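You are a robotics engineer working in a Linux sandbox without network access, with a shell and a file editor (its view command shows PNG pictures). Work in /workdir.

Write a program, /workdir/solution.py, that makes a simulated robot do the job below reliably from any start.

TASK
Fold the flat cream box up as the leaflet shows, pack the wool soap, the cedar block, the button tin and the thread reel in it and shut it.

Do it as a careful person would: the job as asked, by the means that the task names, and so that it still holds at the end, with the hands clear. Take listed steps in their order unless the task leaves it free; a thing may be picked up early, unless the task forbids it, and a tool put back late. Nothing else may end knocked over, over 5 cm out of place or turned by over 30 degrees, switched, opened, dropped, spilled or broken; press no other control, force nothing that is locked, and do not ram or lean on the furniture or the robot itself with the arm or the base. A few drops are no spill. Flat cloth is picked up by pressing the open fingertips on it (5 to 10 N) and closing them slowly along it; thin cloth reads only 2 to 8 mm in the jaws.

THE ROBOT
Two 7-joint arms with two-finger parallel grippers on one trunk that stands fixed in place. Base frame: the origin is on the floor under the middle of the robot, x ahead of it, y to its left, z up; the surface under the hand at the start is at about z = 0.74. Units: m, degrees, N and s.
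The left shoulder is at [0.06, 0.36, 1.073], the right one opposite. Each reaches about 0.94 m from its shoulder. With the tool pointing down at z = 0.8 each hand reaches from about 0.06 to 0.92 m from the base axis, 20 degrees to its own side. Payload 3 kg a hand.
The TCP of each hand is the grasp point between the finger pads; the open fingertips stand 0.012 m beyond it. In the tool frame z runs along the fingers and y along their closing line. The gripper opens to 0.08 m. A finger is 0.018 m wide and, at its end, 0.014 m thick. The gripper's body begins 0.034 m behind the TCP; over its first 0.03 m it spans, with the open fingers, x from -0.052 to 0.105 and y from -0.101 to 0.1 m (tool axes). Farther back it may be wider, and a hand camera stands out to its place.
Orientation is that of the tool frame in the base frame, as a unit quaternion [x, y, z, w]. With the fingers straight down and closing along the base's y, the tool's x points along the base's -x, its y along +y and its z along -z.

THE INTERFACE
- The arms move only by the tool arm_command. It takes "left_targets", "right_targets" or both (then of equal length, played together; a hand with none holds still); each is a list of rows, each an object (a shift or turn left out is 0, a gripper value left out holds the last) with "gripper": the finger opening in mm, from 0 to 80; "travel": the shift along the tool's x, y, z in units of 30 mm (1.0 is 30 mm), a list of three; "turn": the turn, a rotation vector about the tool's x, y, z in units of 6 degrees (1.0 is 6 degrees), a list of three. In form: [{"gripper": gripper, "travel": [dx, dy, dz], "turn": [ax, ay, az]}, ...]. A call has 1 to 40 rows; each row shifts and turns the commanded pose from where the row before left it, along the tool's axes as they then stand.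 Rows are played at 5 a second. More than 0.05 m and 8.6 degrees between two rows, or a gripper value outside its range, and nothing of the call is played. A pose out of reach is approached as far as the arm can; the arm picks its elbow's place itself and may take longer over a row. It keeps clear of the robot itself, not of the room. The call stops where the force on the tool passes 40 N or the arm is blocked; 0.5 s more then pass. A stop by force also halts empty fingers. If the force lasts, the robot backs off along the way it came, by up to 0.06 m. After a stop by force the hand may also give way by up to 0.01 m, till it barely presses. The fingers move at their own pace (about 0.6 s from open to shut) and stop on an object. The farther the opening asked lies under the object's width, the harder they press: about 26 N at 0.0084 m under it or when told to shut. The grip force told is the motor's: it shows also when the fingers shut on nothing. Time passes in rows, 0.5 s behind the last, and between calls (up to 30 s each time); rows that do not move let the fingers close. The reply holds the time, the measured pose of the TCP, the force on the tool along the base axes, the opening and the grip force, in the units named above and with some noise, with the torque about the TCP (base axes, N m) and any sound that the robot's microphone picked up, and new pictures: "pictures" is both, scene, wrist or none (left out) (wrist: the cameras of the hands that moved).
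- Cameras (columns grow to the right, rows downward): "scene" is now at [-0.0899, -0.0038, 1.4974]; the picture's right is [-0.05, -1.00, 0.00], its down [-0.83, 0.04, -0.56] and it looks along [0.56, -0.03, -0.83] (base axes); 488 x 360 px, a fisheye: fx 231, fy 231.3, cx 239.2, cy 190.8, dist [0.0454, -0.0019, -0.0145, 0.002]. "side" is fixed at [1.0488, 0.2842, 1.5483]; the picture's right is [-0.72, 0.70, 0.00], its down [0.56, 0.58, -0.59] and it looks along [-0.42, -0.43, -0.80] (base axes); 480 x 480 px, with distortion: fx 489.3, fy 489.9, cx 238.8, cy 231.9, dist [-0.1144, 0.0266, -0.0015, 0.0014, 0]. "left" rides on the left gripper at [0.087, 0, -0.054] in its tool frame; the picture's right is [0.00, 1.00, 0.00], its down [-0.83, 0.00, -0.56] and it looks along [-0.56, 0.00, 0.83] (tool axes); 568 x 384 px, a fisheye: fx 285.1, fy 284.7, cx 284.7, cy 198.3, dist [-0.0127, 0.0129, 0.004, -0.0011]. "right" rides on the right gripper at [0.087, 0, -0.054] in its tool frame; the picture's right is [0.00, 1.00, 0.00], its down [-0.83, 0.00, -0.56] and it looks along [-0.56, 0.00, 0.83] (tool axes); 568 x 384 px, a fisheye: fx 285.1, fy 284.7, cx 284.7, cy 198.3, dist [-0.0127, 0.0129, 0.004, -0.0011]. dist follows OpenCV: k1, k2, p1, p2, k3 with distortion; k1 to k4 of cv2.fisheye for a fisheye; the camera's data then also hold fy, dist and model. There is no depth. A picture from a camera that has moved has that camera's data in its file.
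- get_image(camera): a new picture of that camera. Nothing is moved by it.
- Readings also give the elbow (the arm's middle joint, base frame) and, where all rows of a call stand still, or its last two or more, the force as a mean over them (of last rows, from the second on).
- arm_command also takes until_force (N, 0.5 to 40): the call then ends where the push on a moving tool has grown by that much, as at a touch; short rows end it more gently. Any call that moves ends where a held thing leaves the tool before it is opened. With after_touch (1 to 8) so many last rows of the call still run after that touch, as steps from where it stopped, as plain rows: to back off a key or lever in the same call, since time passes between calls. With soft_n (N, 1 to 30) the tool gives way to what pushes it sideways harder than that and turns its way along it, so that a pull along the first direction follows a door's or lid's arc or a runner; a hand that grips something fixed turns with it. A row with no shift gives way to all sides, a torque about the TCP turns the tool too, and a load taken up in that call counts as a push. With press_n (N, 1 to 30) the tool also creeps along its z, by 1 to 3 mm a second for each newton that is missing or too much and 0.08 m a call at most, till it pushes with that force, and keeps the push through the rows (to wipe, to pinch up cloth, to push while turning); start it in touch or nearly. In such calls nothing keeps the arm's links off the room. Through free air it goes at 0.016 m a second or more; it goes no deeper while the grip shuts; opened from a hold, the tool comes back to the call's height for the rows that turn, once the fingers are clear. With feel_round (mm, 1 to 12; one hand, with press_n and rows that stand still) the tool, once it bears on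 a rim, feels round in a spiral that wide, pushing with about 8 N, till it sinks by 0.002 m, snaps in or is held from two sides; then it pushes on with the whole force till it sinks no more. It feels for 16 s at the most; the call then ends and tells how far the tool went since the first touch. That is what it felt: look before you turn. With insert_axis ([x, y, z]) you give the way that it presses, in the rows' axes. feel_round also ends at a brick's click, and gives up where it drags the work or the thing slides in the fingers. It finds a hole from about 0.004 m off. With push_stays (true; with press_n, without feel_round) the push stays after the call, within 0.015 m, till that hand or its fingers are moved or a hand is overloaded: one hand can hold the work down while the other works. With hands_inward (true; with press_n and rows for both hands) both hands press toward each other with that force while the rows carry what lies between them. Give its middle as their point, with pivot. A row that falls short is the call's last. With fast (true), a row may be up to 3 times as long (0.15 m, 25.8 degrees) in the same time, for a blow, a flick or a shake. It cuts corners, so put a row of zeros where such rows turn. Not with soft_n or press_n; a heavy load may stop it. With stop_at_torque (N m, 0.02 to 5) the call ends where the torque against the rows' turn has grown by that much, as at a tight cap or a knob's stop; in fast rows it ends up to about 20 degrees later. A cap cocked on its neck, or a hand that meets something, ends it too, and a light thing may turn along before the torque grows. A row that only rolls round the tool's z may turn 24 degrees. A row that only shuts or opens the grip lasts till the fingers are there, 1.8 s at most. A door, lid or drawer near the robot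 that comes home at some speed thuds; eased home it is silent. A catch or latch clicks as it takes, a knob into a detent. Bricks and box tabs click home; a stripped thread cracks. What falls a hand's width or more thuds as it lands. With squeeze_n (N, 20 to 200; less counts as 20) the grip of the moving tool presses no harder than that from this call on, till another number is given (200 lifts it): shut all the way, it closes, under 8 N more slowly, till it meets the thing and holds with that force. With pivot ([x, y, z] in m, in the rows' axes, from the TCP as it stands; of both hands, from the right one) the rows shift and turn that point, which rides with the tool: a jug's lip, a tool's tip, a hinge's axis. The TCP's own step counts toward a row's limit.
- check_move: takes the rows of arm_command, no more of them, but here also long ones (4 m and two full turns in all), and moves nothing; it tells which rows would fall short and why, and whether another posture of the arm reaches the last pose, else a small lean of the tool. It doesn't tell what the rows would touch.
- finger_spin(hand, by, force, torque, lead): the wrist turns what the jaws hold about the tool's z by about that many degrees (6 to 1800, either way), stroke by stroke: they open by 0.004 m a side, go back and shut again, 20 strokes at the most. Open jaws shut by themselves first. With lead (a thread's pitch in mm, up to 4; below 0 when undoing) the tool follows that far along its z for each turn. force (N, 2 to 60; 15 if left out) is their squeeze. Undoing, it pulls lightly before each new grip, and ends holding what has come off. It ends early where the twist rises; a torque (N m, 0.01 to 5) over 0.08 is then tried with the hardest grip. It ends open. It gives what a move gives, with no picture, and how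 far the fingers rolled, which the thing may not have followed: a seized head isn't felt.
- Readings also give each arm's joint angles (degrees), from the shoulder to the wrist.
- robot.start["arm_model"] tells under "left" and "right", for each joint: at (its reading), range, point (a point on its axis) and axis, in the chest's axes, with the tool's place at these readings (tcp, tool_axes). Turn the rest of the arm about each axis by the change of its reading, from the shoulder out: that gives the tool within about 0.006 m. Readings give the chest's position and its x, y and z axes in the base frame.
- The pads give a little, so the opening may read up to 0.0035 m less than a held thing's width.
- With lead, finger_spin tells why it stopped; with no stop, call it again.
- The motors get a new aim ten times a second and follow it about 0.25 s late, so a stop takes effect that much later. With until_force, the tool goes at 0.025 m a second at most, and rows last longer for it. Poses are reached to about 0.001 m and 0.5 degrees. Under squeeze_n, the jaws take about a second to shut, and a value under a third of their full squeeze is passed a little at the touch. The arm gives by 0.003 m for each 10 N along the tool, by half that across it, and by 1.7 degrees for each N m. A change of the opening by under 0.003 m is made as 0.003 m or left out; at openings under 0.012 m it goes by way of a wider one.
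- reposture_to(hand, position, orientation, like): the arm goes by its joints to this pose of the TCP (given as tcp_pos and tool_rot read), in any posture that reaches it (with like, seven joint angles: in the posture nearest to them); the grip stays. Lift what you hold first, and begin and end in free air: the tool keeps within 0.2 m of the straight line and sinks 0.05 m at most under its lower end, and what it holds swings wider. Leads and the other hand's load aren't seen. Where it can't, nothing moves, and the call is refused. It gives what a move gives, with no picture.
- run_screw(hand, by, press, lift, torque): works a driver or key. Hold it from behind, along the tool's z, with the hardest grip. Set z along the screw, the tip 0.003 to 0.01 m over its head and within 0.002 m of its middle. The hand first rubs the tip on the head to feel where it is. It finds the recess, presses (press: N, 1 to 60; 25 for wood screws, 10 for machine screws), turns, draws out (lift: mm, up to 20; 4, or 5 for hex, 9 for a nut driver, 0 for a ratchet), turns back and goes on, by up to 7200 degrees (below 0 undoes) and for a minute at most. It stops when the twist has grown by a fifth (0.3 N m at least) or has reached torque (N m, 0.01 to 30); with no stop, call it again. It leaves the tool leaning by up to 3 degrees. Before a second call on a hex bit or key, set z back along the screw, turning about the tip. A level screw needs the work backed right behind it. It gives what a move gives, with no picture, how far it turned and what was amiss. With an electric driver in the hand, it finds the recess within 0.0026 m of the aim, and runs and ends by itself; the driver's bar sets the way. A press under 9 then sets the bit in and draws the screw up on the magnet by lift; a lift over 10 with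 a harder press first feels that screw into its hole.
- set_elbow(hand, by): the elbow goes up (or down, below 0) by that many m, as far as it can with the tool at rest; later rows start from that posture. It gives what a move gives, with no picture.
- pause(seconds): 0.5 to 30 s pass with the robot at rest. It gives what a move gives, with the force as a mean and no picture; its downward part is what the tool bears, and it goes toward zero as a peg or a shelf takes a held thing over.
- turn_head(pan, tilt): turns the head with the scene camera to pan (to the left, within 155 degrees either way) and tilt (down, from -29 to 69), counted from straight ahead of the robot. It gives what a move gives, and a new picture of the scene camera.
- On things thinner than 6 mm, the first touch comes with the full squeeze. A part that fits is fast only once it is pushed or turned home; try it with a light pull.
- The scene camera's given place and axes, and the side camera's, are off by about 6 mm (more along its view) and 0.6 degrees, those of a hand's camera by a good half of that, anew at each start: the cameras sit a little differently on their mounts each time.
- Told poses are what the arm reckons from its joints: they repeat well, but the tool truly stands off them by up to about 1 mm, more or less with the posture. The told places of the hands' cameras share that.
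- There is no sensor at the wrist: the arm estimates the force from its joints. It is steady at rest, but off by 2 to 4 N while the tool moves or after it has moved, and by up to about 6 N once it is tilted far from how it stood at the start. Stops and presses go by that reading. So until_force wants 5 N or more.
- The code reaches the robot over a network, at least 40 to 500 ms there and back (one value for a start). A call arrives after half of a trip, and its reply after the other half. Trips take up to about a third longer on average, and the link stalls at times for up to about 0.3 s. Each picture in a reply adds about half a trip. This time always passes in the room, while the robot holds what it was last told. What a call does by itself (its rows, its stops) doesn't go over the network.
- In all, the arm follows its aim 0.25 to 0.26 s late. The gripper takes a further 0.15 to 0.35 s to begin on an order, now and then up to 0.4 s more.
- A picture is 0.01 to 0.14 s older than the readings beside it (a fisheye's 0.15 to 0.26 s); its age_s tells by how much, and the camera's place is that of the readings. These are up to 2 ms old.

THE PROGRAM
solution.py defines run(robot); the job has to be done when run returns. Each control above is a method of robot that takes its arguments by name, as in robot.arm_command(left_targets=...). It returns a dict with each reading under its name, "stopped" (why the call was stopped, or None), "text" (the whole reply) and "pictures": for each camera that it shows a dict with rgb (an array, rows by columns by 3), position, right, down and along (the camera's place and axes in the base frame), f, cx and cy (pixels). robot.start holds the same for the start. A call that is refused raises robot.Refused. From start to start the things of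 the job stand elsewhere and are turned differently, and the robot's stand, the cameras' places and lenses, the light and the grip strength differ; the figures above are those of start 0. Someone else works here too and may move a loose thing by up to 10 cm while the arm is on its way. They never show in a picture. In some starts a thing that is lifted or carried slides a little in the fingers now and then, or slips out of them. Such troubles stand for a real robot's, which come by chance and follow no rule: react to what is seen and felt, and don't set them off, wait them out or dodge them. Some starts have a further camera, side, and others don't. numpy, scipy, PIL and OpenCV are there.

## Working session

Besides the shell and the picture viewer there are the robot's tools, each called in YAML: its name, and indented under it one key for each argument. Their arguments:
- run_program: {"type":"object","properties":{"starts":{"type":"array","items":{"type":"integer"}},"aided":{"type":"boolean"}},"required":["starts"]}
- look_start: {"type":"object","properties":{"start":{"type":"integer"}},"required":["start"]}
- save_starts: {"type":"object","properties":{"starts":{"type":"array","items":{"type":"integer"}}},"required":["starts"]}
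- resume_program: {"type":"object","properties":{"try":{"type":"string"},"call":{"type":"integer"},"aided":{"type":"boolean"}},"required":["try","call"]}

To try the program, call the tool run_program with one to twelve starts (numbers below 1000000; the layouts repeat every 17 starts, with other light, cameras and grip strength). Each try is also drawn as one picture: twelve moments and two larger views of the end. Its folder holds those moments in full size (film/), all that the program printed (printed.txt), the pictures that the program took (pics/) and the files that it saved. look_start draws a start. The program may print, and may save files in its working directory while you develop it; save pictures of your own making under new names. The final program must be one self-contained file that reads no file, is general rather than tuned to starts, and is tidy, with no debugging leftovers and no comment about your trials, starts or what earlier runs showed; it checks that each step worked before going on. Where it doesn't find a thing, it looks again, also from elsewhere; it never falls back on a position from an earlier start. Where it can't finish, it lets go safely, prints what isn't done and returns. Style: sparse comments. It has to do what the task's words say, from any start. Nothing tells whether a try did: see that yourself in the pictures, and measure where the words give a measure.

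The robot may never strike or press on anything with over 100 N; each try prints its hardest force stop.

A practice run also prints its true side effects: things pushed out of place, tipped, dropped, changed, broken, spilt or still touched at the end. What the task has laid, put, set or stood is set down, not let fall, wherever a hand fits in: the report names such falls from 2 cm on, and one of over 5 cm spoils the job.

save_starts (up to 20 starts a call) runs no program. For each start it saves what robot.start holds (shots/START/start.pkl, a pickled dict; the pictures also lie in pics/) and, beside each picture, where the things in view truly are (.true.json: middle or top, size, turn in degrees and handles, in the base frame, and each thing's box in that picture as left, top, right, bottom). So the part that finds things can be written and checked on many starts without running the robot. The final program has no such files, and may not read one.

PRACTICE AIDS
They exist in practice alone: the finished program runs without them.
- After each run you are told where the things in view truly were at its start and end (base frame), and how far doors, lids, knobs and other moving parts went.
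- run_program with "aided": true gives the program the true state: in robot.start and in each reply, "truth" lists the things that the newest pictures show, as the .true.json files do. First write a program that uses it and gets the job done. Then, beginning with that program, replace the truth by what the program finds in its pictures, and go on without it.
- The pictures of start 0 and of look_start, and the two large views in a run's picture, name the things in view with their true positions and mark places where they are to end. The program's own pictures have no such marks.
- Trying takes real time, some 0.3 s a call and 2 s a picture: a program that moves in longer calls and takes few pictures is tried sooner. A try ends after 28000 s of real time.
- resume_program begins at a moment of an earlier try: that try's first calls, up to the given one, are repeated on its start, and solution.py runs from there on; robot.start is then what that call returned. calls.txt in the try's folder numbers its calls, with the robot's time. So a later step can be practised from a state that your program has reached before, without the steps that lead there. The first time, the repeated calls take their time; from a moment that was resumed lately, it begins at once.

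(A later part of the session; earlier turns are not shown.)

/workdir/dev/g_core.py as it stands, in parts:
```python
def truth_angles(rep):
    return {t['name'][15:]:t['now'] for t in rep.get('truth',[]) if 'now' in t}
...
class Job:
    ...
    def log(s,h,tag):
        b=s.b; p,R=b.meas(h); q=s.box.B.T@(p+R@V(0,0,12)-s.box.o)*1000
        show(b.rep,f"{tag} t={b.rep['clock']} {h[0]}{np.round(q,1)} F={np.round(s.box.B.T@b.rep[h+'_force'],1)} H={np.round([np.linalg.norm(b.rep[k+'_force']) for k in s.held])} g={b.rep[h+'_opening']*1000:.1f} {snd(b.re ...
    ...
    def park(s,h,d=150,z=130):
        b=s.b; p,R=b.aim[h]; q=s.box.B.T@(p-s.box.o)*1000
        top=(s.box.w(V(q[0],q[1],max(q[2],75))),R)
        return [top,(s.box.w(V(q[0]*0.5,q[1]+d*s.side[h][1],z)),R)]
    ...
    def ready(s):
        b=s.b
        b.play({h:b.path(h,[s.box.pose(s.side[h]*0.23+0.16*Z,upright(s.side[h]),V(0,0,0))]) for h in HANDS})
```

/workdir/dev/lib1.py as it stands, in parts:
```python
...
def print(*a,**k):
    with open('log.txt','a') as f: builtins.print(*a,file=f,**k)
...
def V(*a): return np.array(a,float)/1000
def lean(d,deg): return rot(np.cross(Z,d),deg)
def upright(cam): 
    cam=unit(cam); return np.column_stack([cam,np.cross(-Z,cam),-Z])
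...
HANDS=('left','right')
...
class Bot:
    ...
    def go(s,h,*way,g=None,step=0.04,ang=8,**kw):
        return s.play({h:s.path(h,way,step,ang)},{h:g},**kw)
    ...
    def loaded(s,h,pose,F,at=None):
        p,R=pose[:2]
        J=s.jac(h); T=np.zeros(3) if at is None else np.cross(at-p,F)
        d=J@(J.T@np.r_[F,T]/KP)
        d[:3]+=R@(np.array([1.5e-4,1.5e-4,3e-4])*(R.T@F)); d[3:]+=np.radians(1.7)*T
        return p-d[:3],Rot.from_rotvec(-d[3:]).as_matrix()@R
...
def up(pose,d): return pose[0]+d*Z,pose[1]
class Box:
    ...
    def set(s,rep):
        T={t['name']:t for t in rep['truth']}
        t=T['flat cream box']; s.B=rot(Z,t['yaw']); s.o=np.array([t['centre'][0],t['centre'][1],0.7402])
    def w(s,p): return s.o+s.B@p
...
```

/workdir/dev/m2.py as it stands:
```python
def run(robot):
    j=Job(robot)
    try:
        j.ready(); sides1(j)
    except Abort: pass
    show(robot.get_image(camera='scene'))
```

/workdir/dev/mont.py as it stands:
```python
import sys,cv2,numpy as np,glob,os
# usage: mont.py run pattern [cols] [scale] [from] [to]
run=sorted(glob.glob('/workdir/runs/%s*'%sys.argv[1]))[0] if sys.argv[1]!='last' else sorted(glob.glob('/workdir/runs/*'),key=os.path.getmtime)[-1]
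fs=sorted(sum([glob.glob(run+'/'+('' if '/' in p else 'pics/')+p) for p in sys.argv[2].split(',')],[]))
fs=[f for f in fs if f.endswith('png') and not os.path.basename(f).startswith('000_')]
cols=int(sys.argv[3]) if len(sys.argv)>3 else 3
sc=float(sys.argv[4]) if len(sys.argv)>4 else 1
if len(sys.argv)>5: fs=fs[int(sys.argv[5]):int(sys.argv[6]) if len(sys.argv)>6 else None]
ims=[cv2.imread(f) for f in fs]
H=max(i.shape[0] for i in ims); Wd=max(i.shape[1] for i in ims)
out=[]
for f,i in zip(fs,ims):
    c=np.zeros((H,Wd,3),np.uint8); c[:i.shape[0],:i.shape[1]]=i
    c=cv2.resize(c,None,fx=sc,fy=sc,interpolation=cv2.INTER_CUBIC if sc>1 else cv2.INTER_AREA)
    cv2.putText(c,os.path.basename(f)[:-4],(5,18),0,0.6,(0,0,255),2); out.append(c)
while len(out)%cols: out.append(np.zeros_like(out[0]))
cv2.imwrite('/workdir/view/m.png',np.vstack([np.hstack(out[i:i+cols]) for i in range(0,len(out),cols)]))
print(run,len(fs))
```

```bash
cd /workdir/dev; cat > g_one.py <<'EOF'
def wall_point(th,r):
    c,n=cs(th); return np.array([-r*c-1.5*n,1.5+r*n-1.5*c])*(-1,1)
def onehand(s,h,cam,hinge,out,L,top,N=21,dwell=10):
    b,box=s.b,s.box
    R0=upright(cam); sg=-np.sign(R0[:,1]@out)
    pin=min(78-L,42)
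    def pose(g,phi,N=N,ask=None,side=0,z=3):
        k=12*(phi>0); p=hinge-out*(pin+k)/1000+Z*(z-0.5-0.06*max(phi,0)*(N>10))/1000
        P=box.pose(p,lean(-out,phi)@R0,V(0,sg*(g/2+k),12))
        return (b.loaded(h,P,N*Z+side*(box.B@out),box.w(p)) if N else P)+(g if ask is None else ask,)
    def L_(t): s.log(h,'%s ff=%.1f'%(t,b.rep[h+'_finger_force']))
    opening=lambda:b.rep[h+'_opening']*1000
    def jaws(th,m):
        D=wall_point(th,L)+(U+12,-3); a=np.degrees(np.arctan2(D[1],D[0])); d=np.hypot(*D)
        phi=float(np.clip(a-np.degrees(np.arcsin(m/d)),-2.3,25))
        if th<90+phi: return d*cs(a-phi)[0]-12,phi
        D=wall_point(th,(U+12)*np.sin(np.radians(25))+2.2)+(U+12,-3)
        return np.hypot(*D)-12,np.degrees(np.arctan2(D[1],D[0]))
    def sweep(angles,m,ask,sq):
        rows=[]
        for th in angles:
            g,phi=jaws(th,m); want=jaws(th+3,m)[0]-sq*np.interp(th-phi,[15,60,90],[1,0.6,0.3])
            if ask-want>1.5: ask=min(ask-3,want)
            rows.append(pose(g,phi,ask=ask,side=2*(th<70)))
        return rows,ask
    g0=pin+L+2
    P=pose(g0,-2.3,0)
    b.go(h,up(P,0.08),up(P,0.012),g=g0)
    b.go(h,pose(g0,-2.3,4),step=0.005)
    b.go(h,pose(g0-4,-2.3,4))
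    b.go(h,pose(g0-4,-2.3),step=0.004); L_('pressed')
    g=opening(); U=g-L; ask=g-4.3
    b.go(h,pose(g,-2.3,ask=ask,side=2)); L_('squeezed')
    rows,ask=sweep(np.arange(2,31,2.),0,ask,3.6); b.go(h,*rows); L_('first')
    for t0,t1,sq in ((6.5,56,3.2),(22,top,2)):
        g,phi=jaws(t0+1,m if t0>10 else 0)
        m=wall_point(t0,L)[1]-1.3; g1,phi1=jaws(t0,m)
        b.go(h,pose(opening()+1.5,(phi+b_phi)/2 if 0 else phi+6,ask=opening()+3)) if 0 else None
        back=[]; gg=opening(); pp=jaws(30 if t0<10 else 56,0 if t0<10 else mprev)[1]
        n=int(max(3,(g1+3.5-gg)/3))
        for k in range(1,n+1):
            gk=gg+(g1+3.5-gg)*k/n; back+=[pose(gk,pp+(phi+3-pp)*k/n,N*0.7)]*2
        b.go(h,*back,pose(g1+3.5,phi+3,N*0.7),pose(g1+3.5,phi1,N*0.7),pose(g1+3.5,phi1),ang=2); L_('down')
        ask=g1-sq
        b.go(h,pose(g1,phi1,ask=ask,side=2)); L_('again')
        A=np.r_[np.arange(t0+2.5,min(t1,60),2.5),np.linspace(60,t1,24)[1:] if t1>60 else []]
        for part in np.array_split(A,1 if t1<60 else 5):
            rows,ask=sweep(part,m,ask,sq); b.go(h,*rows); L_('up %d'%part[-1])
        mprev=m
    b.rep=b.r.pause(seconds=dwell); L_('over')
    rows=[pose(*jaws(th,m),N*0.7) for th in np.arange(top-7,68,-7)]
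    b.go(h,*rows); g,phi=jaws(70,m)
    b.go(h,pose(g,8,N*0.5)); b.go(h,pose(g,8,0,z=8)); b.go(h,pose(g,0,0,z=60),pictures='wrist'); L_('rest')
    box.set(b.rep)
def sides1(s,top=150):
    h=HANDS[int(s.box.o[1]<0)]
    for sx in (1,-1):
        onehand(s,h,s.side[h],V(81.3*sx,0,0),sx*X,38.2,top)
    s.b.go(h,*s.park(h))
EOF
sed -i '/if 0 else None/d' g_one.py
cat > mk <<'EOF'
#!/bin/bash
cd /workdir/dev; cat "$@" > ../solution.py; python3 -m py_compile ../solution.py
EOF
chmod +x mk; ./mk lib1.py g_core.py g_front.py g_one.py m2.py; grep -n "def wall_point" -A2 g_one.py; python3 -c "
import numpy as np
def cs(d): return np.cos(np.radians(d)),np.sin(np.radians(d))
def wall_point(th,r):
    c,n=cs(th); return np.array([-r*c-1.5*n,1.5+r*n-1.5*c])*(-1,1)
print(wall_point(30,38),wall_point(150,23))"
```

```text
1:def wall_point(th,r):
2-    c,n=cs(th); return np.array([-r*c-1.5*n,1.5+r*n-1.5*c])*(-1,1)
3-def onehand(s,h,cam,hinge,out,L,top,N=21,dwell=10):
[33.65896534 19.20096189] [-19.16858429  14.29903811]
```

run_program:
  starts: [0]
  aided: true

```text
start 0: the program ran to its end; ended at 14 s after 8 calls; force stops 1, the hardest at 48 N; side effects: care box is still touched; picture: runs/050_start0/film.png
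truly, at the start (base frame, m): flat cream box middle [0.593, -0.021, 0.741], turned -175.0 degrees; wool soap middle [0.826, 0.025, 0.749], turned -48.0 degrees; flat cream box inside top [0.593, -0.022, 0.743], turned -175.0 degrees; cedar block middle [0.783, -0.215, 0.749], turned -140.0 degrees; button tin middle [0.395, -0.03, 0.749], turned 49.0 degrees; thread reel middle [0.446, -0.148, 0.75], turned 32.0 degrees; flat cream box right lid wing middle [0.518, -0.198, 0.741], turned to 0.0 degrees (shut 90.0, open 0.0); flat cream box lid flap middle [0.615, -0.264, 0.741], turned to 0.0 degrees (shut 90.0, open 0.0); box leaflet middle [0.661, -0.431, 0.873], turned -180.0 degrees; flat cream box lid middle [0.608, -0.187, 0.741], turned to -0.0 degrees (shut 90.0, open 0.0); flat cream box right back ear middle [0.501, -0.115, 0.741], turned to 0.0 degrees (shut 90.0, open 0.0); flat cream box back wall middle [0.601, -0.107, 0.741], turned to -0.0 degrees (shut 90.0, open 0.0); flat cream box inner wall middle [0.581, 0.11, 0.741], turned to 0.0 degrees (shut 90.0, open 0.0); flat cream box left lid wing middle [0.7, -0.182, 0.741], turned to 0.0 degrees (shut 90.0, open 0.0); flat cream box right side middle [0.492, -0.03, 0.741], turned to 0.0 degrees (shut 90.0, open 0.0); flat cream box wall top middle [0.583, 0.088, 0.741], turned to -0.0 degrees (shut 90.0, open 0.0)
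truly, at the end (base frame, m): flat cream box middle [0.597, -0.02, 0.741], turned -175.0 degrees; wool soap middle [0.826, 0.025, 0.749], turned -48.0 degrees; flat cream box inside top [0.597, -0.022, 0.743], turned -175.0 degrees; cedar block middle [0.783, -0.215, 0.749], turned -140.0 degrees; button tin middle [0.395, -0.03, 0.749], turned 49.0 degrees; thread reel middle [0.446, -0.148, 0.75], turned 32.0 degrees; flat cream box right side middle [0.496, -0.029, 0.743], turned to 3.5 degrees (shut 90.0, open 0.0); flat cream box right front ear middle [0.489, 0.059, 0.743], turned to 0.0 degrees (shut 90.0, open 0.0); flat cream box right back ear middle [0.504, -0.114, 0.743], turned to 0.0 degrees (shut 90.0, open 0.0); flat cream box front wall middle [0.59, 0.066, 0.742], turned to 0.1 degrees (shut 90.0, open 0.0); flat cream box back wall middle [0.604, -0.106, 0.742], turned to 0.0 degrees (shut 90.0, open 0.0); flat cream box wall top middle [0.588, 0.089, 0.742], turned to -0.0 degrees (shut 90.0, open 0.0); flat cream box inner wall middle [0.586, 0.111, 0.742], turned to -0.0 degrees (shut 90.0, open 0.0); flat cream box right lid wing middle [0.52, -0.197, 0.742], turned to 0.0 degrees (shut 90.0, open 0.0); flat cream box left side middle [0.698, -0.011, 0.742], turned to 0.0 degrees (shut 90.0, open 0.0); flat cream box lid middle [0.611, -0.187, 0.742], turned to -0.0 degrees (shut 90.0, open 0.0)
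truly, parts that move: flat cream box right lid wing turns from 90 (shut) to 0 (open) degrees: 0 at the start, 0 to 0 on the way, 0 at the end; flat cream box lid flap turns from 90 (shut) to 0 (open) degrees: 0 at the start, 0 to 0 on the way, 0 at the end; flat cream box lid turns from 90 (shut) to 0 (open) degrees: -0 at the start, -0 to -0 on the way, -0 at the end; flat cream box right back ear turns from 90 (shut) to 0 (open) degrees: 0 at the start, 0 to 0 on the way, 0 at the end; flat cream box back wall turns from 90 (shut) to 0 (open) degrees: -0 at the start, -0 to -0 on the way, 0 at the end; flat cream box inner wall turns from 90 (shut) to 0 (open) degrees: 0 at the start, 0 to 0 on the way, -0 at the end; flat cream box left lid wing turns from 90 (shut) to 0 (open) degrees: 0 at the start, 0 to 0 on the way, 0 at the end; flat cream box right side turns from 90 (shut) to 0 (open) degrees: 0 at the start, 0 to 3.5 on the way, 3.5 at the end
```

```bash
cd /workdir; dev/lg "" 150
```

```text
pressed ff=0.1 t=9.0 r[80.  -0.8  1.5] F=[ 4.1  2.3 21.5] g=75.9  | 0.595, -0.02 -175.0
squeezed ff=10.9 t=10.3 r[79.9 -0.8  1.5] F=[ 4.5  1.7 20.9] g=75.6  | 0.595, -0.02 -175.0
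STOP stopped in row 15 (right hand): the force on the tool passed its limit at 48 N (the readings are from after the stop); the commanded pose is now 
 | 0.597, -0.02 -175.0, Rside=3.5
```

```bash
cd /workdir; cat runs/050_start0/calls.txt | cut -c1-400; python3 dev/mont.py last 'film/*' 4 0.7; ls runs/050_start0/film
```

```text
1 3.0 s arm_command
2 5.4 s arm_command
3 6.6 s arm_command
4 8.0 s arm_command
5 9.0 s arm_command
6 10.3 s arm_command
7 13.7 s arm_command
8 13.8 s get_image
/workdir/runs/050_start0 12
00_0s.png
01_0s.png
02_5s.png
03_5s.png
04_5s.png
05_14s.png
06_14s.png
07_14s.png
08_14s.png
09_14s.png
10_14s.png
11_14s.png
```

View /workdir/view/m.png

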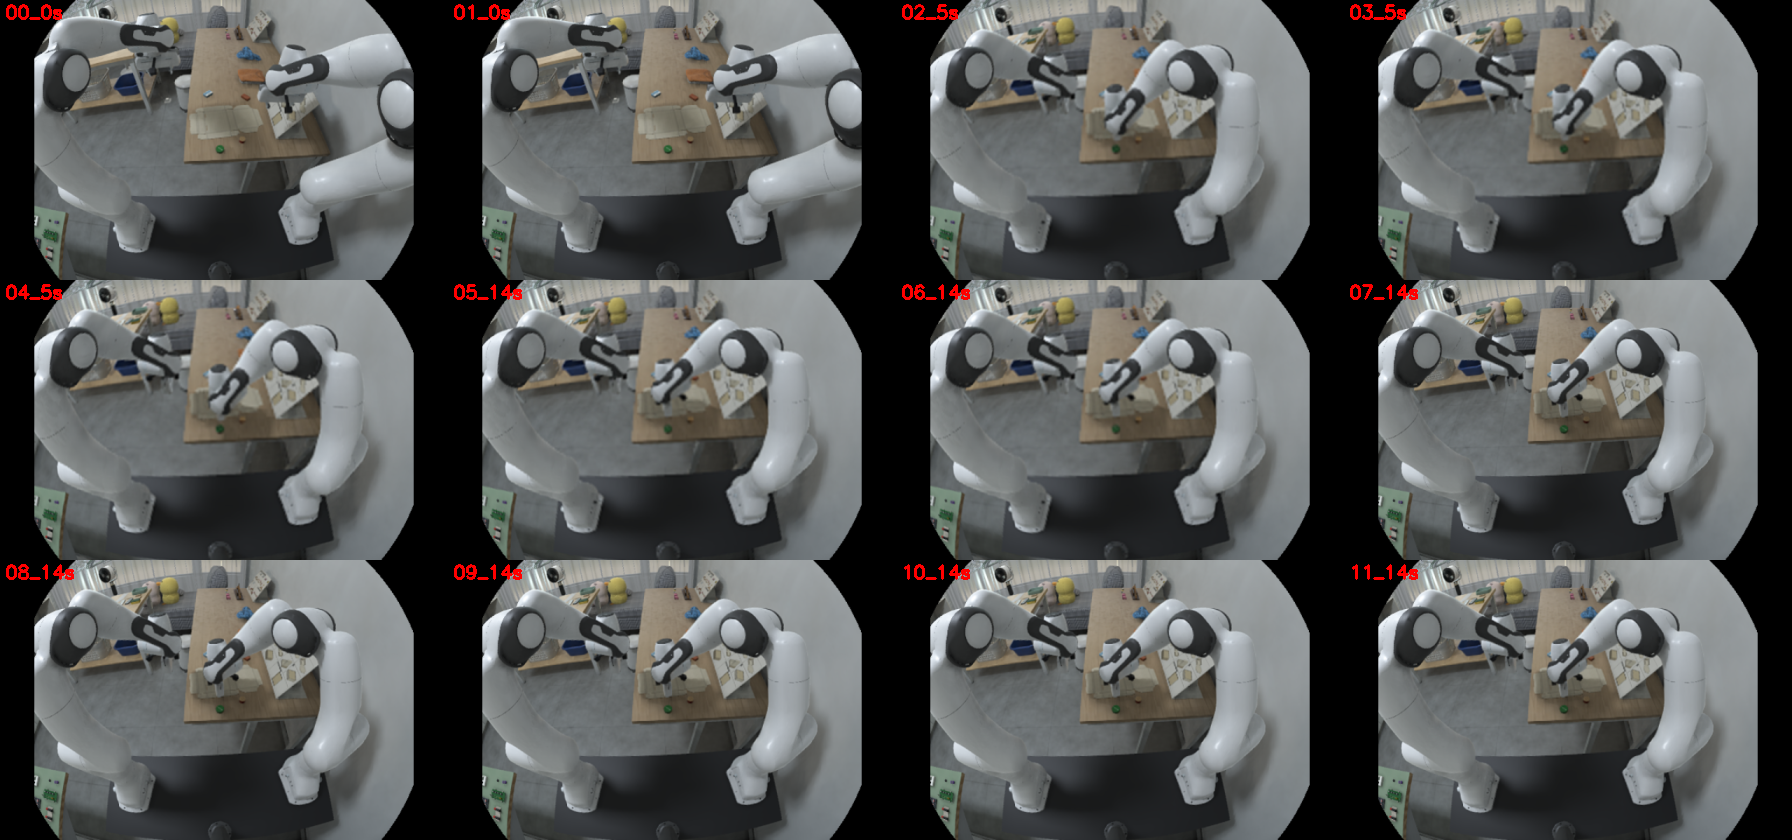

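```bash
cd /workdir/dev; python3 - <<'EOF'
s=open('g_one.py').read()
s=s.replace("N=21,dwell=10","N=25,dwell=10")
s=s.replace("want=jaws(th+3,m)[0]-sq*np.interp(th-phi,[15,60,90],[1,0.6,0.3])","want=jaws(th+3*(th>60),m)[0]-sq*np.interp(th-phi,[15,60,90],[1,0.7,0.5])")
s=s.replace("if ask-want>1.5:","if ask-want>2.4:")
s=s.replace("side=2*(th<70)","side=4.5*(th<70)").replace("side=2)","side=4.5)")
s=s.replace("sweep(np.arange(2,31,2.),0,ask,3.6)","sweep(np.arange(2,31,2.),0,ask,0)").replace("ask=g-4.3","ask=g-4.8")
s=s.replace("((6.5,56,3.2),(22,top,2))","((6.5,56,3.8),(22,top,2.8))")
open('g_one.py','w').write(s)
EOF
./mk lib1.py g_core.py g_front.py g_one.py m2.py
```

```text
(no output)
```

run_program:
  starts: [0]
  aided: true

```text
start 0: the program ran to its end; ended at 11 s after 7 calls; force stops 1, the hardest at 40 N; side effects: care box is still touched; picture: runs/051_start0/film.png
truly, at the start (base frame, m): flat cream box middle [0.593, -0.021, 0.741], turned -175.0 degrees; wool soap middle [0.826, 0.025, 0.749], turned -48.0 degrees; flat cream box inside top [0.593, -0.022, 0.743], turned -175.0 degrees; cedar block middle [0.783, -0.215, 0.749], turned -140.0 degrees; button tin middle [0.395, -0.03, 0.749], turned 49.0 degrees; thread reel middle [0.446, -0.148, 0.75], turned 32.0 degrees; flat cream box right lid wing middle [0.518, -0.198, 0.741], turned to 0.0 degrees (shut 90.0, open 0.0); flat cream box lid flap middle [0.615, -0.264, 0.741], turned to 0.0 degrees (shut 90.0, open 0.0); box leaflet middle [0.661, -0.431, 0.873], turned -180.0 degrees; flat cream box lid middle [0.608, -0.187, 0.741], turned to -0.0 degrees (shut 90.0, open 0.0); flat cream box right back ear middle [0.501, -0.115, 0.741], turned to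 0.0 degrees (shut 90.0, open 0.0); flat cream box back wall middle [0.601, -0.107, 0.741], turned to -0.0 degrees (shut 90.0, open 0.0); flat cream box inner wall middle [0.581, 0.11, 0.741], turned to 0.0 degrees (shut 90.0, open 0.0); flat cream box left lid wing middle [0.7, -0.182, 0.741], turned to 0.0 degrees (shut 90.0, open 0.0); flat cream box right side middle [0.492, -0.03, 0.741], turned to 0.0 degrees (shut 90.0, open 0.0); flat cream box wall top middle [0.583, 0.088, 0.741], turned to -0.0 degrees (shut 90.0, open 0.0)
truly, at the end (base frame, m): flat cream box middle [0.599, -0.02, 0.741], turned -175.0 degrees; wool soap middle [0.826, 0.025, 0.749], turned -48.0 degrees; flat cream box inside top [0.599, -0.022, 0.743], turned -175.0 degrees; cedar block middle [0.783, -0.215, 0.749], turned -140.0 degrees; button tin middle [0.395, -0.03, 0.749], turned 49.0 degrees; thread reel middle [0.446, -0.148, 0.75], turned 32.0 degrees; flat cream box right side middle [0.498, -0.029, 0.742], turned to 0.4 degrees (shut 90.0, open 0.0); flat cream box right back ear middle [0.506, -0.114, 0.742], turned to 0.0 degrees (shut 90.0, open 0.0); flat cream box right front ear middle [0.491, 0.058, 0.742], turned to 0.0 degrees (shut 90.0, open 0.0); flat cream box front wall middle [0.592, 0.066, 0.742], turned to 0.0 degrees (shut 90.0, open 0.0); flat cream box back wall middle [0.606, -0.106, 0.741], turned to -0.0 degrees (shut 90.0, open 0.0); flat cream box wall top middle [0.59, 0.089, 0.742], turned to 0.0 degrees (shut 90.0, open 0.0); flat cream box inner wall middle [0.588, 0.111, 0.742], turned to 0.0 degrees (shut 90.0, open 0.0); flat cream box right lid wing middle [0.522, -0.197, 0.742], turned to 0.0 degrees (shut 90.0, open 0.0); flat cream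 box left side middle [0.7, -0.012, 0.742], turned to 0.0 degrees (shut 90.0, open 0.0); flat cream box lid middle [0.613, -0.187, 0.741], turned to 0.0 degrees (shut 90.0, open 0.0)
truly, parts that move: flat cream box right lid wing turns from 90 (shut) to 0 (open) degrees: 0 at the start, 0 to 0 on the way, 0 at the end; flat cream box lid flap turns from 90 (shut) to 0 (open) degrees: 0 at the start, 0 to 0 on the way, 0 at the end; flat cream box lid turns from 90 (shut) to 0 (open) degrees: -0 at the start, -0 to -0 on the way, 0 at the end; flat cream box right back ear turns from 90 (shut) to 0 (open) degrees: 0 at the start, 0 to 0 on the way, 0 at the end; flat cream box back wall turns from 90 (shut) to 0 (open) degrees: -0 at the start, -0 to -0 on the way, -0 at the end; flat cream box inner wall turns from 90 (shut) to 0 (open) degrees: 0 at the start, 0 to 0 on the way, 0 at the end; flat cream box left lid wing turns from 90 (shut) to 0 (open) degrees: 0 at the start, 0 to 0 on the way, 0 at the end; flat cream box right side turns from 90 (shut) to 0 (open) degrees: 0 at the start, 0 to 0.4 on the way, 0.4 at the end
```

```bash
cd /workdir; dev/lg "" 150
```

```text
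pressed ff=0.1 t=9.3 r[80.2 -0.9  1.5] F=[ 4.1  2.9 23.2] g=75.9  | 0.595, -0.02 -175.0
STOP stopped in row 1 (right hand): the force on the tool passed its limit at 40 N (the readings are from after the stop); the commanded pose is now t
 | 0.599, -0.02 -175.0
```

```bash
cd /workdir/dev; python3 - <<'EOF'
s=open('g_one.py').read()
s=s.replace("N=25,dwell=10","N=23,dwell=10")
s=s.replace("want=jaws(th+3*(th>60),m)[0]-sq*np.interp(th-phi,[15,60,90],[1,0.7,0.5])","want=jaws(th+3*(th>60),m)[0]-sq")
s=s.replace("if ask-want>2.4: ask=min(ask-3,want)","if ask>want: ask=min(ask-3.05,want-1.5)")
s=s.replace("side=4.5","side=4")
s=s.replace("ask=g-4.8","ask=min(g-3.6,g0-7.05)").replace("np.arange(2,31,2.),0,ask,0)","np.arange(2,29,2.),0,ask,-1)")
s=s.replace("    b.go(h,pose(g,-2.3,ask=ask,side=4)); L_('squeezed')","    b.go(h,pose(g,-2.3,ask=g0-4,side=4)); b.go(h,pose(g,-2.3,ask=ask,side=4)); L_('squeezed')")
s=s.replace("((6.5,56,3.8),(22,top,2.8))","((6,56,0),(22,top,-0.3))").replace("jaws(30 if","jaws(28 if")
s=s.replace("""        ask=g1-sq
        b.go(h,pose(g1,phi1,ask=ask,side=4)); L_('again')""","""        ask=g1-3.3+(t0>10)*0.6
        b.go(h,pose(g1+0.3,phi1)); b.go(h,pose(g1,phi1,ask=g1+0.3,side=4)); b.go(h,pose(g1,phi1,ask=ask,side=4)); L_('again')""")
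open('g_one.py','w').write(s)
EOF
./mk lib1.py g_core.py g_front.py g_one.py m2.py
```

```text
(no output)
```

run_program:
  starts: [0]
  aided: true

```text
start 0: the program ran to its end; ended at 14 s after 9 calls; force stops 1, the hardest at 40 N; side effects: care box is still touched; picture: runs/052_start0/film.png
truly, at the start (base frame, m): flat cream box middle [0.593, -0.021, 0.741], turned -175.0 degrees; wool soap middle [0.826, 0.025, 0.749], turned -48.0 degrees; flat cream box inside top [0.593, -0.022, 0.743], turned -175.0 degrees; cedar block middle [0.783, -0.215, 0.749], turned -140.0 degrees; button tin middle [0.395, -0.03, 0.749], turned 49.0 degrees; thread reel middle [0.446, -0.148, 0.75], turned 32.0 degrees; flat cream box right lid wing middle [0.518, -0.198, 0.741], turned to 0.0 degrees (shut 90.0, open 0.0); flat cream box lid flap middle [0.615, -0.264, 0.741], turned to 0.0 degrees (shut 90.0, open 0.0); box leaflet middle [0.661, -0.431, 0.873], turned -180.0 degrees; flat cream box lid middle [0.608, -0.187, 0.741], turned to -0.0 degrees (shut 90.0, open 0.0); flat cream box right back ear middle [0.501, -0.115, 0.741], turned to 0.0 degrees (shut 90.0, open 0.0); flat cream box back wall middle [0.601, -0.107, 0.741], turned to -0.0 degrees (shut 90.0, open 0.0); flat cream box inner wall middle [0.581, 0.11, 0.741], turned to 0.0 degrees (shut 90.0, open 0.0); flat cream box left lid wing middle [0.7, -0.182, 0.741], turned to 0.0 degrees (shut 90.0, open 0.0); flat cream box right side middle [0.492, -0.03, 0.741], turned to 0.0 degrees (shut 90.0, open 0.0); flat cream box wall top middle [0.583, 0.088, 0.741], turned to -0.0 degrees (shut 90.0, open 0.0)
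truly, at the end (base frame, m): flat cream box middle [0.601, -0.02, 0.741], turned -175.0 degrees; wool soap middle [0.826, 0.025, 0.749], turned -48.0 degrees; flat cream box inside top [0.601, -0.022, 0.743], turned -175.0 degrees; cedar block middle [0.783, -0.215, 0.749], turned -140.0 degrees; button tin middle [0.395, -0.03, 0.749], turned 49.0 degrees; thread reel middle [0.446, -0.148, 0.75], turned 32.0 degrees; flat cream box right side middle [0.5, -0.028, 0.742], turned to 0.1 degrees (shut 90.0, open 0.0); flat cream box right back ear middle [0.507, -0.113, 0.742], turned to 0.0 degrees (shut 90.0, open 0.0); flat cream box right front ear middle [0.493, 0.059, 0.742], turned to 0.0 degrees (shut 90.0, open 0.0); flat cream box front wall middle [0.594, 0.066, 0.742], turned to 0.0 degrees (shut 90.0, open 0.0); flat cream box back wall middle [0.608, -0.106, 0.742], turned to 0.0 degrees (shut 90.0, open 0.0); flat cream box wall top middle [0.592, 0.089, 0.742], turned to 0.0 degrees (shut 90.0, open 0.0); flat cream box inner wall middle [0.59, 0.111, 0.742], turned to -0.0 degrees (shut 90.0, open 0.0); flat cream box right lid wing middle [0.524, -0.197, 0.742], turned to 0.0 degrees (shut 90.0, open 0.0); flat cream box left side middle [0.702, -0.012, 0.742], turned to 0.0 degrees (shut 90.0, open 0.0); flat cream box lid middle [0.614, -0.187, 0.742], turned to -0.0 degrees (shut 90.0, open 0.0)
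truly, parts that move: flat cream box right lid wing turns from 90 (shut) to 0 (open) degrees: 0 at the start, 0 to 0 on the way, 0 at the end; flat cream box lid flap turns from 90 (shut) to 0 (open) degrees: 0 at the start, 0 to 0 on the way, 0 at the end; flat cream box lid turns from 90 (shut) to 0 (open) degrees: -0 at the start, -0 to -0 on the way, -0 at the end; flat cream box right back ear turns from 90 (shut) to 0 (open) degrees: 0 at the start, 0 to 0 on the way, 0 at the end; flat cream box back wall turns from 90 (shut) to 0 (open) degrees: -0 at the start, -0 to -0 on the way, 0 at the end; flat cream box inner wall turns from 90 (shut) to 0 (open) degrees: 0 at the start, 0 to 0 on the way, -0 at the end; flat cream box left lid wing turns from 90 (shut) to 0 (open) degrees: 0 at the start, 0 to 0 on the way, 0 at the end; flat cream box right side turns from 90 (shut) to 0 (open) degrees: 0 at the start, 0 to 0.1 on the way, 0.1 at the end
```

```bash
cd /workdir; dev/lg "" 150
```

```text
pressed ff=0.1 t=9.2 r[80.  -0.9  1.5] F=[ 2.9  1.7 23.1] g=75.9  | 0.595, -0.02 -175.0
squeezed ff=7.2 t=11.4 r[79.8 -0.8  1.6] F=[ 6.1  1.7 23.4] g=75.6  | 0.595, -0.02 -175.0
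STOP stopped in row 8 (right hand): the force on the tool passed its limit at 40 N (the readings are from after the stop); the commanded pose is now t
 | 0.601, -0.02 -175.0
```

```bash
cd /workdir/dev; sed -e "s/ask,-1); b.go(h,\*rows); L_('first')/ask,-1)\n    for r in rows:\n        try: b.go(h,r,pictures='wrist')\n        finally: L_('row'); st(b,h)\n    raise Abort()/" g_one.py > /tmp/g1.py; grep -n "for r in rows" -A4 /tmp/g1.py; ./mk lib1.py g_core.py g_front.py /tmp/g1.py m2.py
```

```text
35:    for r in rows:
36-        try: b.go(h,r,pictures='wrist')
37-        finally: L_('row'); st(b,h)
38-    raise Abort()
39-    for t0,t1,sq in ((6,56,0),(22,top,-0.3)):
```

run_program:
  starts: [0]
  aided: true

```text
start 0: the program ran to its end; ended at 14 s after 11 calls; force stops 1, the hardest at 40 N; side effects: care box is still touched; picture: runs/053_start0/film.png
truly, at the start (base frame, m): flat cream box middle [0.593, -0.021, 0.741], turned -175.0 degrees; wool soap middle [0.826, 0.025, 0.749], turned -48.0 degrees; flat cream box inside top [0.593, -0.022, 0.743], turned -175.0 degrees; cedar block middle [0.783, -0.215, 0.749], turned -140.0 degrees; button tin middle [0.395, -0.03, 0.749], turned 49.0 degrees; thread reel middle [0.446, -0.148, 0.75], turned 32.0 degrees; flat cream box right lid wing middle [0.518, -0.198, 0.741], turned to 0.0 degrees (shut 90.0, open 0.0); flat cream box lid flap middle [0.615, -0.264, 0.741], turned to 0.0 degrees (shut 90.0, open 0.0); box leaflet middle [0.661, -0.431, 0.873], turned -180.0 degrees; flat cream box lid middle [0.608, -0.187, 0.741], turned to -0.0 degrees (shut 90.0, open 0.0); flat cream box right back ear middle [0.501, -0.115, 0.741], turned to 0.0 degrees (shut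 90.0, open 0.0); flat cream box back wall middle [0.601, -0.107, 0.741], turned to -0.0 degrees (shut 90.0, open 0.0); flat cream box inner wall middle [0.581, 0.11, 0.741], turned to 0.0 degrees (shut 90.0, open 0.0); flat cream box left lid wing middle [0.7, -0.182, 0.741], turned to 0.0 degrees (shut 90.0, open 0.0); flat cream box right side middle [0.492, -0.03, 0.741], turned to 0.0 degrees (shut 90.0, open 0.0); flat cream box wall top middle [0.583, 0.088, 0.741], turned to -0.0 degrees (shut 90.0, open 0.0)
truly, at the end (base frame, m): flat cream box middle [0.597, -0.021, 0.741], turned -175.0 degrees; wool soap middle [0.826, 0.025, 0.749], turned -48.0 degrees; flat cream box inside top [0.597, -0.022, 0.743], turned -175.0 degrees; cedar block middle [0.783, -0.215, 0.749], turned -140.0 degrees; button tin middle [0.395, -0.03, 0.749], turned 49.0 degrees; thread reel middle [0.446, -0.148, 0.75], turned 32.0 degrees; flat cream box right side middle [0.496, -0.029, 0.742], turned to 0.0 degrees (shut 90.0, open 0.0); flat cream box right front ear middle [0.489, 0.058, 0.742], turned to 0.0 degrees (shut 90.0, open 0.0); flat cream box right back ear middle [0.504, -0.114, 0.742], turned to 0.1 degrees (shut 90.0, open 0.0); flat cream box front wall middle [0.59, 0.065, 0.742], turned to 0.0 degrees (shut 90.0, open 0.0); flat cream box back wall middle [0.604, -0.106, 0.741], turned to -0.0 degrees (shut 90.0, open 0.0); flat cream box wall top middle [0.588, 0.088, 0.742], turned to 0.0 degrees (shut 90.0, open 0.0); flat cream box inner wall middle [0.586, 0.111, 0.742], turned to -0.0 degrees (shut 90.0, open 0.0); flat cream box right lid wing middle [0.52, -0.197, 0.741], turned to 0.0 degrees (shut 90.0, open 0.0); flat cream box left side middle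 [0.698, -0.012, 0.742], turned to 0.0 degrees (shut 90.0, open 0.0); flat cream box lid middle [0.611, -0.187, 0.741], turned to 0.0 degrees (shut 90.0, open 0.0)
truly, parts that move: flat cream box right lid wing turns from 90 (shut) to 0 (open) degrees: 0 at the start, 0 to 0 on the way, 0 at the end; flat cream box lid flap turns from 90 (shut) to 0 (open) degrees: 0 at the start, 0 to 0 on the way, 0 at the end; flat cream box lid turns from 90 (shut) to 0 (open) degrees: -0 at the start, -0 to -0 on the way, 0 at the end; flat cream box right back ear turns from 90 (shut) to 0 (open) degrees: 0 at the start, 0 to 0.1 on the way, 0.1 at the end; flat cream box back wall turns from 90 (shut) to 0 (open) degrees: -0 at the start, -0 to -0 on the way, -0 at the end; flat cream box inner wall turns from 90 (shut) to 0 (open) degrees: 0 at the start, 0 to 0 on the way, -0 at the end; flat cream box left lid wing turns from 90 (shut) to 0 (open) degrees: 0 at the start, 0 to 0 on the way, 0 at the end; flat cream box right side turns from 90 (shut) to 0 (open) degrees: 0 at the start, 0 to 2.3 on the way, 0 at the end
```

```bash
cd /workdir; dev/lg "" 130
```

```text
pressed ff=0.1 t=9.2 r[80.  -0.8  1.5] F=[ 2.2  2.3 22.8] g=75.9  | 0.595, -0.02 -175.0
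squeezed ff=7.2 t=11.3 r[79.8 -0.9  1.5] F=[ 5.3  2.7 23.7] g=75.6  | 0.595, -0.02 -175.0
row ff=7.5 t=12.1 r[79.8 -0.9  1.7] F=[ 5.2  1.8 22. ] g=75.6  | 0.595, -0.02 -175.0, Rside=0.8
 r t 12.1 err [0.3 2.3 9. ] [ 0.2 -1.8  0.3] F [-5.0, -2.2, 22.0] g 0.0756 7.5 
row ff=7.8 t=13.0 r[79.7 -0.8  2.4] F=[ 5.8  1.8 21.6] g=75.6  | 0.595, -0.02 -175.0, Rside=2.3
 r t 13.0 err [0.4 2.2 9.1] [ 0.3 -1.9  0.3] F [-5.6, -2.3, 21.6] g 0.0756 7.8 
STOP stopped in row 1 (right hand): the force on the tool passed its limit at 40 N (the readings are from after the stop); the com
row ff=0.4 t=14.1 r[77.8 -1.   2.9] F=[-0.3 -1.   4. ] g=77.7 ['stopped in row 1 (right hand): the force on the tool passed its li
 r t 14.1 err [0. 0. 0.] [0. 0. 0.] F [0.2, 1.0, 4.0] g 0.0777 0.4 ['stopped in row 1 (right hand): the force on the tool passed i
 | 0.597, -0.02 -175.0
```

```bash
cd /workdir/dev; cat > x1.py <<'EOF'
def cycle(s,h,cam,hinge,out,L,lam,pin,sq,N,side,top=14):
    b,box=s.b,s.box
    R0=lean(cam,lam)@upright(cam) if lam else upright(cam); sg=-np.sign(R0[:,1]@out)
    def pose(g,phi,N=N,ask=None,side=0,z=3):
        k=12*(phi>0); p=hinge-out*(pin+k)/1000+Z*(z-0.5-0.06*max(phi,0)*(N>10))/1000
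        P=box.pose(p,lean(-out,phi)@R0,V(8*np.sign(lam),sg*(g/2+k),12))
        return (b.loaded(h,P,N*Z+side*(box.B@out),box.w(p)) if N else P)+(g if ask is None else ask,)
    def jaws(th):
        D=wall_point(th,L)+(U+12,-3)
        return np.hypot(*D)-12,max(-2.3,np.degrees(np.arctan2(D[1],D[0])))
    g0=pin+L+2; stage='a'; ff=[]
    try:
        b.go(h,up(pose(g0,-2.3,0),0.008),g=g0)
        b.go(h,pose(g0,-2.3,4),step=0.005); b.go(h,pose(g0-4,-2.3,4)); stage='press'
        b.go(h,pose(g0-4,-2.3),step=0.004)
        g=b.rep[h+'_opening']*1000; U=g-L; ask=min(g-sq,g0-7.05); stage='squeeze'
        b.go(h,pose(g,-2.3,ask=g0-4,side=side)); b.go(h,pose(g,-2.3,ask=ask,side=side)); stage='lift'; ff.append(b.rep[h+'_finger_force'])
        b.go(h,*[pose(*jaws(th),ask=ask,side=side) for th in np.arange(1.5,top+1,1.5)],pictures='wrist'); stage='back'
        ff+=[b.rep[h+'_finger_force'],truth_angles(b.rep).get('right side')]
        b.go(h,*[pose(*jaws(th),ask=ask,side=side) for th in np.arange(top-1.5,-1,-1.5)]); stage='release'
        b.go(h,pose(g,-2.3,ask=g+1)); b.go(h,pose(g,-2.3,4,ask=g+1)); stage='ok'
    except Abort: ff.append(('g',b.rep[h+'_opening']))
    o=box.o.copy()
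    b.go(h,up(b.aim[h],0.02),pictures='wrist'); box.set(b.rep)
    print('lam',lam,'pin',pin,'sq',sq,'N',N,'side',side,stage,ff,'moved',np.round(box.B.T@(box.o-o)*1000)[:2])
def run(robot):
    j=Job(robot); j.ready(); h='right'
    j.b.go(h,j.box.pose(V(81,0,60),upright(j.side[h]),V(0,0,12)))
    for rep in range(3):
        for lam,pin,sq,N,side in ((0,39.8,3.6,23,4),(8,39.8,3.6,23,4),(0,35,3.6,23,4),(0,39.8,3.6,16,3),(0,39.8,3.6,23,0),(8,39.8,4.8,23,2)):
            cycle(j,h,j.side[h],V(81.3,0,0),X,38.2,lam,pin,sq,N,side)
EOF
./mk lib1.py g_core.py g_one.py x1.py
```

```text
(no output)
```

run_program:
  starts: [0]
  aided: true

```text
start 0: the program ran to its end; ended at 291 s after 200 calls; force stops 0; side effects: none; picture: runs/054_start0/film.png
truly, at the start (base frame, m): flat cream box middle [0.593, -0.021, 0.741], turned -175.0 degrees; wool soap middle [0.826, 0.025, 0.749], turned -48.0 degrees; flat cream box inside top [0.593, -0.022, 0.743], turned -175.0 degrees; cedar block middle [0.783, -0.215, 0.749], turned -140.0 degrees; button tin middle [0.395, -0.03, 0.749], turned 49.0 degrees; thread reel middle [0.446, -0.148, 0.75], turned 32.0 degrees; flat cream box right lid wing middle [0.518, -0.198, 0.741], turned to 0.0 degrees (shut 90.0, open 0.0); flat cream box lid flap middle [0.615, -0.264, 0.741], turned to 0.0 degrees (shut 90.0, open 0.0); box leaflet middle [0.661, -0.431, 0.873], turned -180.0 degrees; flat cream box lid middle [0.608, -0.187, 0.741], turned to -0.0 degrees (shut 90.0, open 0.0); flat cream box right back ear middle [0.501, -0.115, 0.741], turned to 0.0 degrees (shut 90.0, open 0.0); flat cream box back wall middle [0.601, -0.107, 0.741], turned to -0.0 degrees (shut 90.0, open 0.0); flat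 cream box inner wall middle [0.581, 0.11, 0.741], turned to 0.0 degrees (shut 90.0, open 0.0); flat cream box left lid wing middle [0.7, -0.182, 0.741], turned to 0.0 degrees (shut 90.0, open 0.0); flat cream box right side middle [0.492, -0.03, 0.741], turned to 0.0 degrees (shut 90.0, open 0.0); flat cream box wall top middle [0.583, 0.088, 0.741], turned to -0.0 degrees (shut 90.0, open 0.0)
truly, at the end (base frame, m): flat cream box middle [0.646, -0.014, 0.742], turned -178.0 degrees; wool soap middle [0.826, 0.025, 0.749], turned -48.0 degrees; flat cream box inside top [0.646, -0.016, 0.743], turned -178.0 degrees; cedar block middle [0.786, -0.217, 0.749], turned -134.0 degrees; button tin middle [0.395, -0.03, 0.749], turned 49.0 degrees; thread reel middle [0.446, -0.148, 0.75], turned 32.0 degrees; flat cream box right side middle [0.545, -0.017, 0.742], turned to 0.4 degrees (shut 90.0, open 0.0); flat cream box right front ear middle [0.542, 0.07, 0.742], turned to 0.1 degrees (shut 90.0, open 0.0); flat cream box right back ear middle [0.548, -0.103, 0.742], turned to 0.1 degrees (shut 90.0, open 0.0); flat cream box front wall middle [0.643, 0.072, 0.742], turned to 0.0 degrees (shut 90.0, open 0.0); flat cream box back wall middle [0.648, -0.101, 0.742], turned to -0.0 degrees (shut 90.0, open 0.0); flat cream box wall top middle [0.643, 0.095, 0.742], turned to -0.0 degrees (shut 90.0, open 0.0); flat cream box inner wall middle [0.642, 0.117, 0.742], turned to -0.0 degrees (shut 90.0, open 0.0); flat cream box right lid wing middle [0.56, -0.187, 0.742], turned to 0.0 degrees (shut 90.0, open 0.0); flat cream box left side middle [0.747, -0.011, 0.742], turned to 0.0 degrees (shut 90.0, open 0.0); flat cream box lid middle [0.651, -0.181, 0.741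], turned to 0.0 degrees (shut 90.0, open 0.0)
truly, parts that move: flat cream box right lid wing turns from 90 (shut) to 0 (open) degrees: 0 at the start, 0 to 0 on the way, 0 at the end; flat cream box lid flap turns from 90 (shut) to 0 (open) degrees: 0 at the start, 0 to 0 on the way, 0 at the end; flat cream box lid turns from 90 (shut) to 0 (open) degrees: -0 at the start, -0 to -0 on the way, 0 at the end; flat cream box right back ear turns from 90 (shut) to 0 (open) degrees: 0 at the start, 0 to 0.1 on the way, 0.1 at the end; flat cream box back wall turns from 90 (shut) to 0 (open) degrees: -0 at the start, -0 to -0 on the way, -0 at the end; flat cream box inner wall turns from 90 (shut) to 0 (open) degrees: 0 at the start, 0 to 0 on the way, -0 at the end; flat cream box left lid wing turns from 90 (shut) to 0 (open) degrees: 0 at the start, 0 to 0 on the way, 0 at the end; flat cream box right side turns from 90 (shut) to 0 (open) degrees: 0 at the start, -0.1 to 12 on the way, 0.4 at the end
```

```bash
cd /workdir; dev/lg "" 110
```

```text
lam 0 pin 39.8 sq 3.6 N 23 side 4 ok [3.8, 2.0, 9.9] moved [-6.  1.]
lam 8 pin 39.8 sq 3.6 N 23 side 4 ok [10.5, 8.2, 10.6] moved [-2. -1.]
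lam 0 pin 35 sq 3.6 N 23 side 4 ok [7.9, 6.6, 10.9] moved [-2. -1.]
lam 0 pin 39.8 sq 3.6 N 16 side 3 ok [7.8, 3.3, 10.5] moved [0. 0.]
lam 0 pin 39.8 sq 3.6 N 23 side 0 ok [10.5, 8.7, 11.4] moved [-5.  0.]
lam 8 pin 39.8 sq 4.8 N 23 side 2 ok [9.5, 8.8, 11.0] moved [-6. -1.]
lam 0 pin 39.8 sq 3.6 N 23 side 4 ok [9.9, 8.7, 11.2] moved [-1.  0.]
lam 8 pin 39.8 sq 3.6 N 23 side 4 ok [7.3, 6.0, 11.0] moved [-3.  0.]
lam 0 pin 35 sq 3.6 N 23 side 4 ok [7.3, 5.9, 11.0] moved [-2.  0.]
lam 0 pin 39.8 sq 3.6 N 16 side 3 ok [6.7, 5.7, 10.8] moved [-2. -1.]
lam 0 pin 39.8 sq 3.6 N 23 side 0 ok [7.8, 6.3, 11.7] moved [-4.  0.]
lam 8 pin 39.8 sq 4.8 N 23 side 2 ok [9.8, 8.8, 11.4] moved [-6.  0.]
lam 0 pin 39.8 sq 3.6 N 23 side 4 ok [8.1, 6.4, 11.5] moved [-2. -1.]
lam 8 pin 39.8 sq 3.6 N 23 side 4 ok [8.2, 5.9, 11.4] moved [-1.  0.]
lam 0 pin 35 sq 3.6 N 23 side 4 ok [7.0, 6.0, 11.8] moved [-2.  0.]
lam 0 pin 39.8 sq 3.6 N 16 side 3 ok [4.1, 0.1, 0.2] moved [-0. -1.]
lam 0 pin 39.8 sq 3.6 N 23 side 0 ok [7.9, 6.1, 11.5] moved [-4. -1.]
lam 8 pin 39.8 sq 4.8 N 23 side 2 ok [9.1, 7.4, 12.0] moved [-5.  0.]
```

```bash
cd /workdir; for r in 041 042 043 044 045 046 047 048 049 050 051 052 053; do echo "== $r: $(grep -c STOP runs/${r}_start0/log.txt) stops; z seq: $(grep -o 'box=\[[^]]*\]' runs/${r}_start0/log.txt | sed 's/.*, //; s/\]//' | uniq -c | tr -s ' ' | tr '\n' ';')"; grep -B1 STOP runs/${r}_start0/log.txt | cut -c1-90 | head -4; done
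```

```text
== 041: 1 stops; z seq:  3 0.741;
squeezed 14.9 t=14.4 r[84.8  0.   1.6] F=[ 7.   3.1 20.7] H=[] g=70.7  | box=[0.593, -0.02
STOP stopped in row 2 (right hand): the force on the tool passed its limit at 40 N (the re
== 042: 0 stops; z seq:  14 0.741;
== 043: 0 stops; z seq:  23 0.741;
== 044: 1 stops; z seq:  2 0.741;
down ff=0.1 t=7.0 r[88.   0.5  1.5] F=[ 4.   4.9 27.3] H=[] g=78.8  | box=[0.593, -0.021, 
STOP stopped in row 1 (right hand): the force on the tool passed its limit at 40 N (the re
== 045: 0 stops; z seq:  12 0.741; 1 0.742; 20 0.741; 1 0.742; 12 0.741; 1 0.742; 20 0.741; 2 0.742;
== 046: 0 stops; z seq:  14 0.741; 1 0.742;
== 047: 0 stops; z seq:  13 0.741;
== 048: 0 stops; z seq:  3 0.741; 1 0.742; 20 0.741; 1 0.742; 3 0.741; 1 0.742; 19 0.741; 2 0.742;
== 049: 0 stops; z seq:  3 0.741; 1 0.742; 9 0.741; 1 0.742; 10 0.741; 1 0.742; 6 0.741; 1 0.742; 3 0.741; 1 0.742; 2 0.741; 1 0.742; 3 0.741; 1 0.742; 9 0.741; 1 0.742; 6 0.741; 1 0.742; 9 0.741; 1 0.742; 9 0.741; 1 0.742; 2 0.741; 2 0.742;
== 050: 1 stops; z seq:  3 0.741;
squeezed ff=10.9 t=10.3 r[79.9 -0.8  1.5] F=[ 4.5  1.7 20.9] H=[] g=75.6  | box=[0.595, -0
STOP stopped in row 15 (right hand): the force on the tool passed its limit at 48 N (the r
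== 051: 1 stops; z seq:  2 0.741;
pressed ff=0.1 t=9.3 r[80.2 -0.9  1.5] F=[ 4.1  2.9 23.2] H=[] g=75.9  | box=[0.595, -0.02
STOP stopped in row 1 (right hand): the force on the tool passed its limit at 40 N (the re
== 052: 1 stops; z seq:  3 0.741;
squeezed ff=7.2 t=11.4 r[79.8 -0.8  1.6] F=[ 6.1  1.7 23.4] H=[] g=75.6  | box=[0.595, -0.
STOP stopped in row 8 (right hand): the force on the tool passed its limit at 40 N (the re
== 053: 1 stops; z seq:  4 0.741; 1 0.742; 1 0.741;
 r t 13.0 err [0.4 2.2 9.1] [ 0.3 -1.9  0.3] F [-5.6, -2.3, 21.6] g 0.0756 7.8 
STOP stopped in row 1 (right hand): the force on the tool passed its limit at 40 N (the re
```

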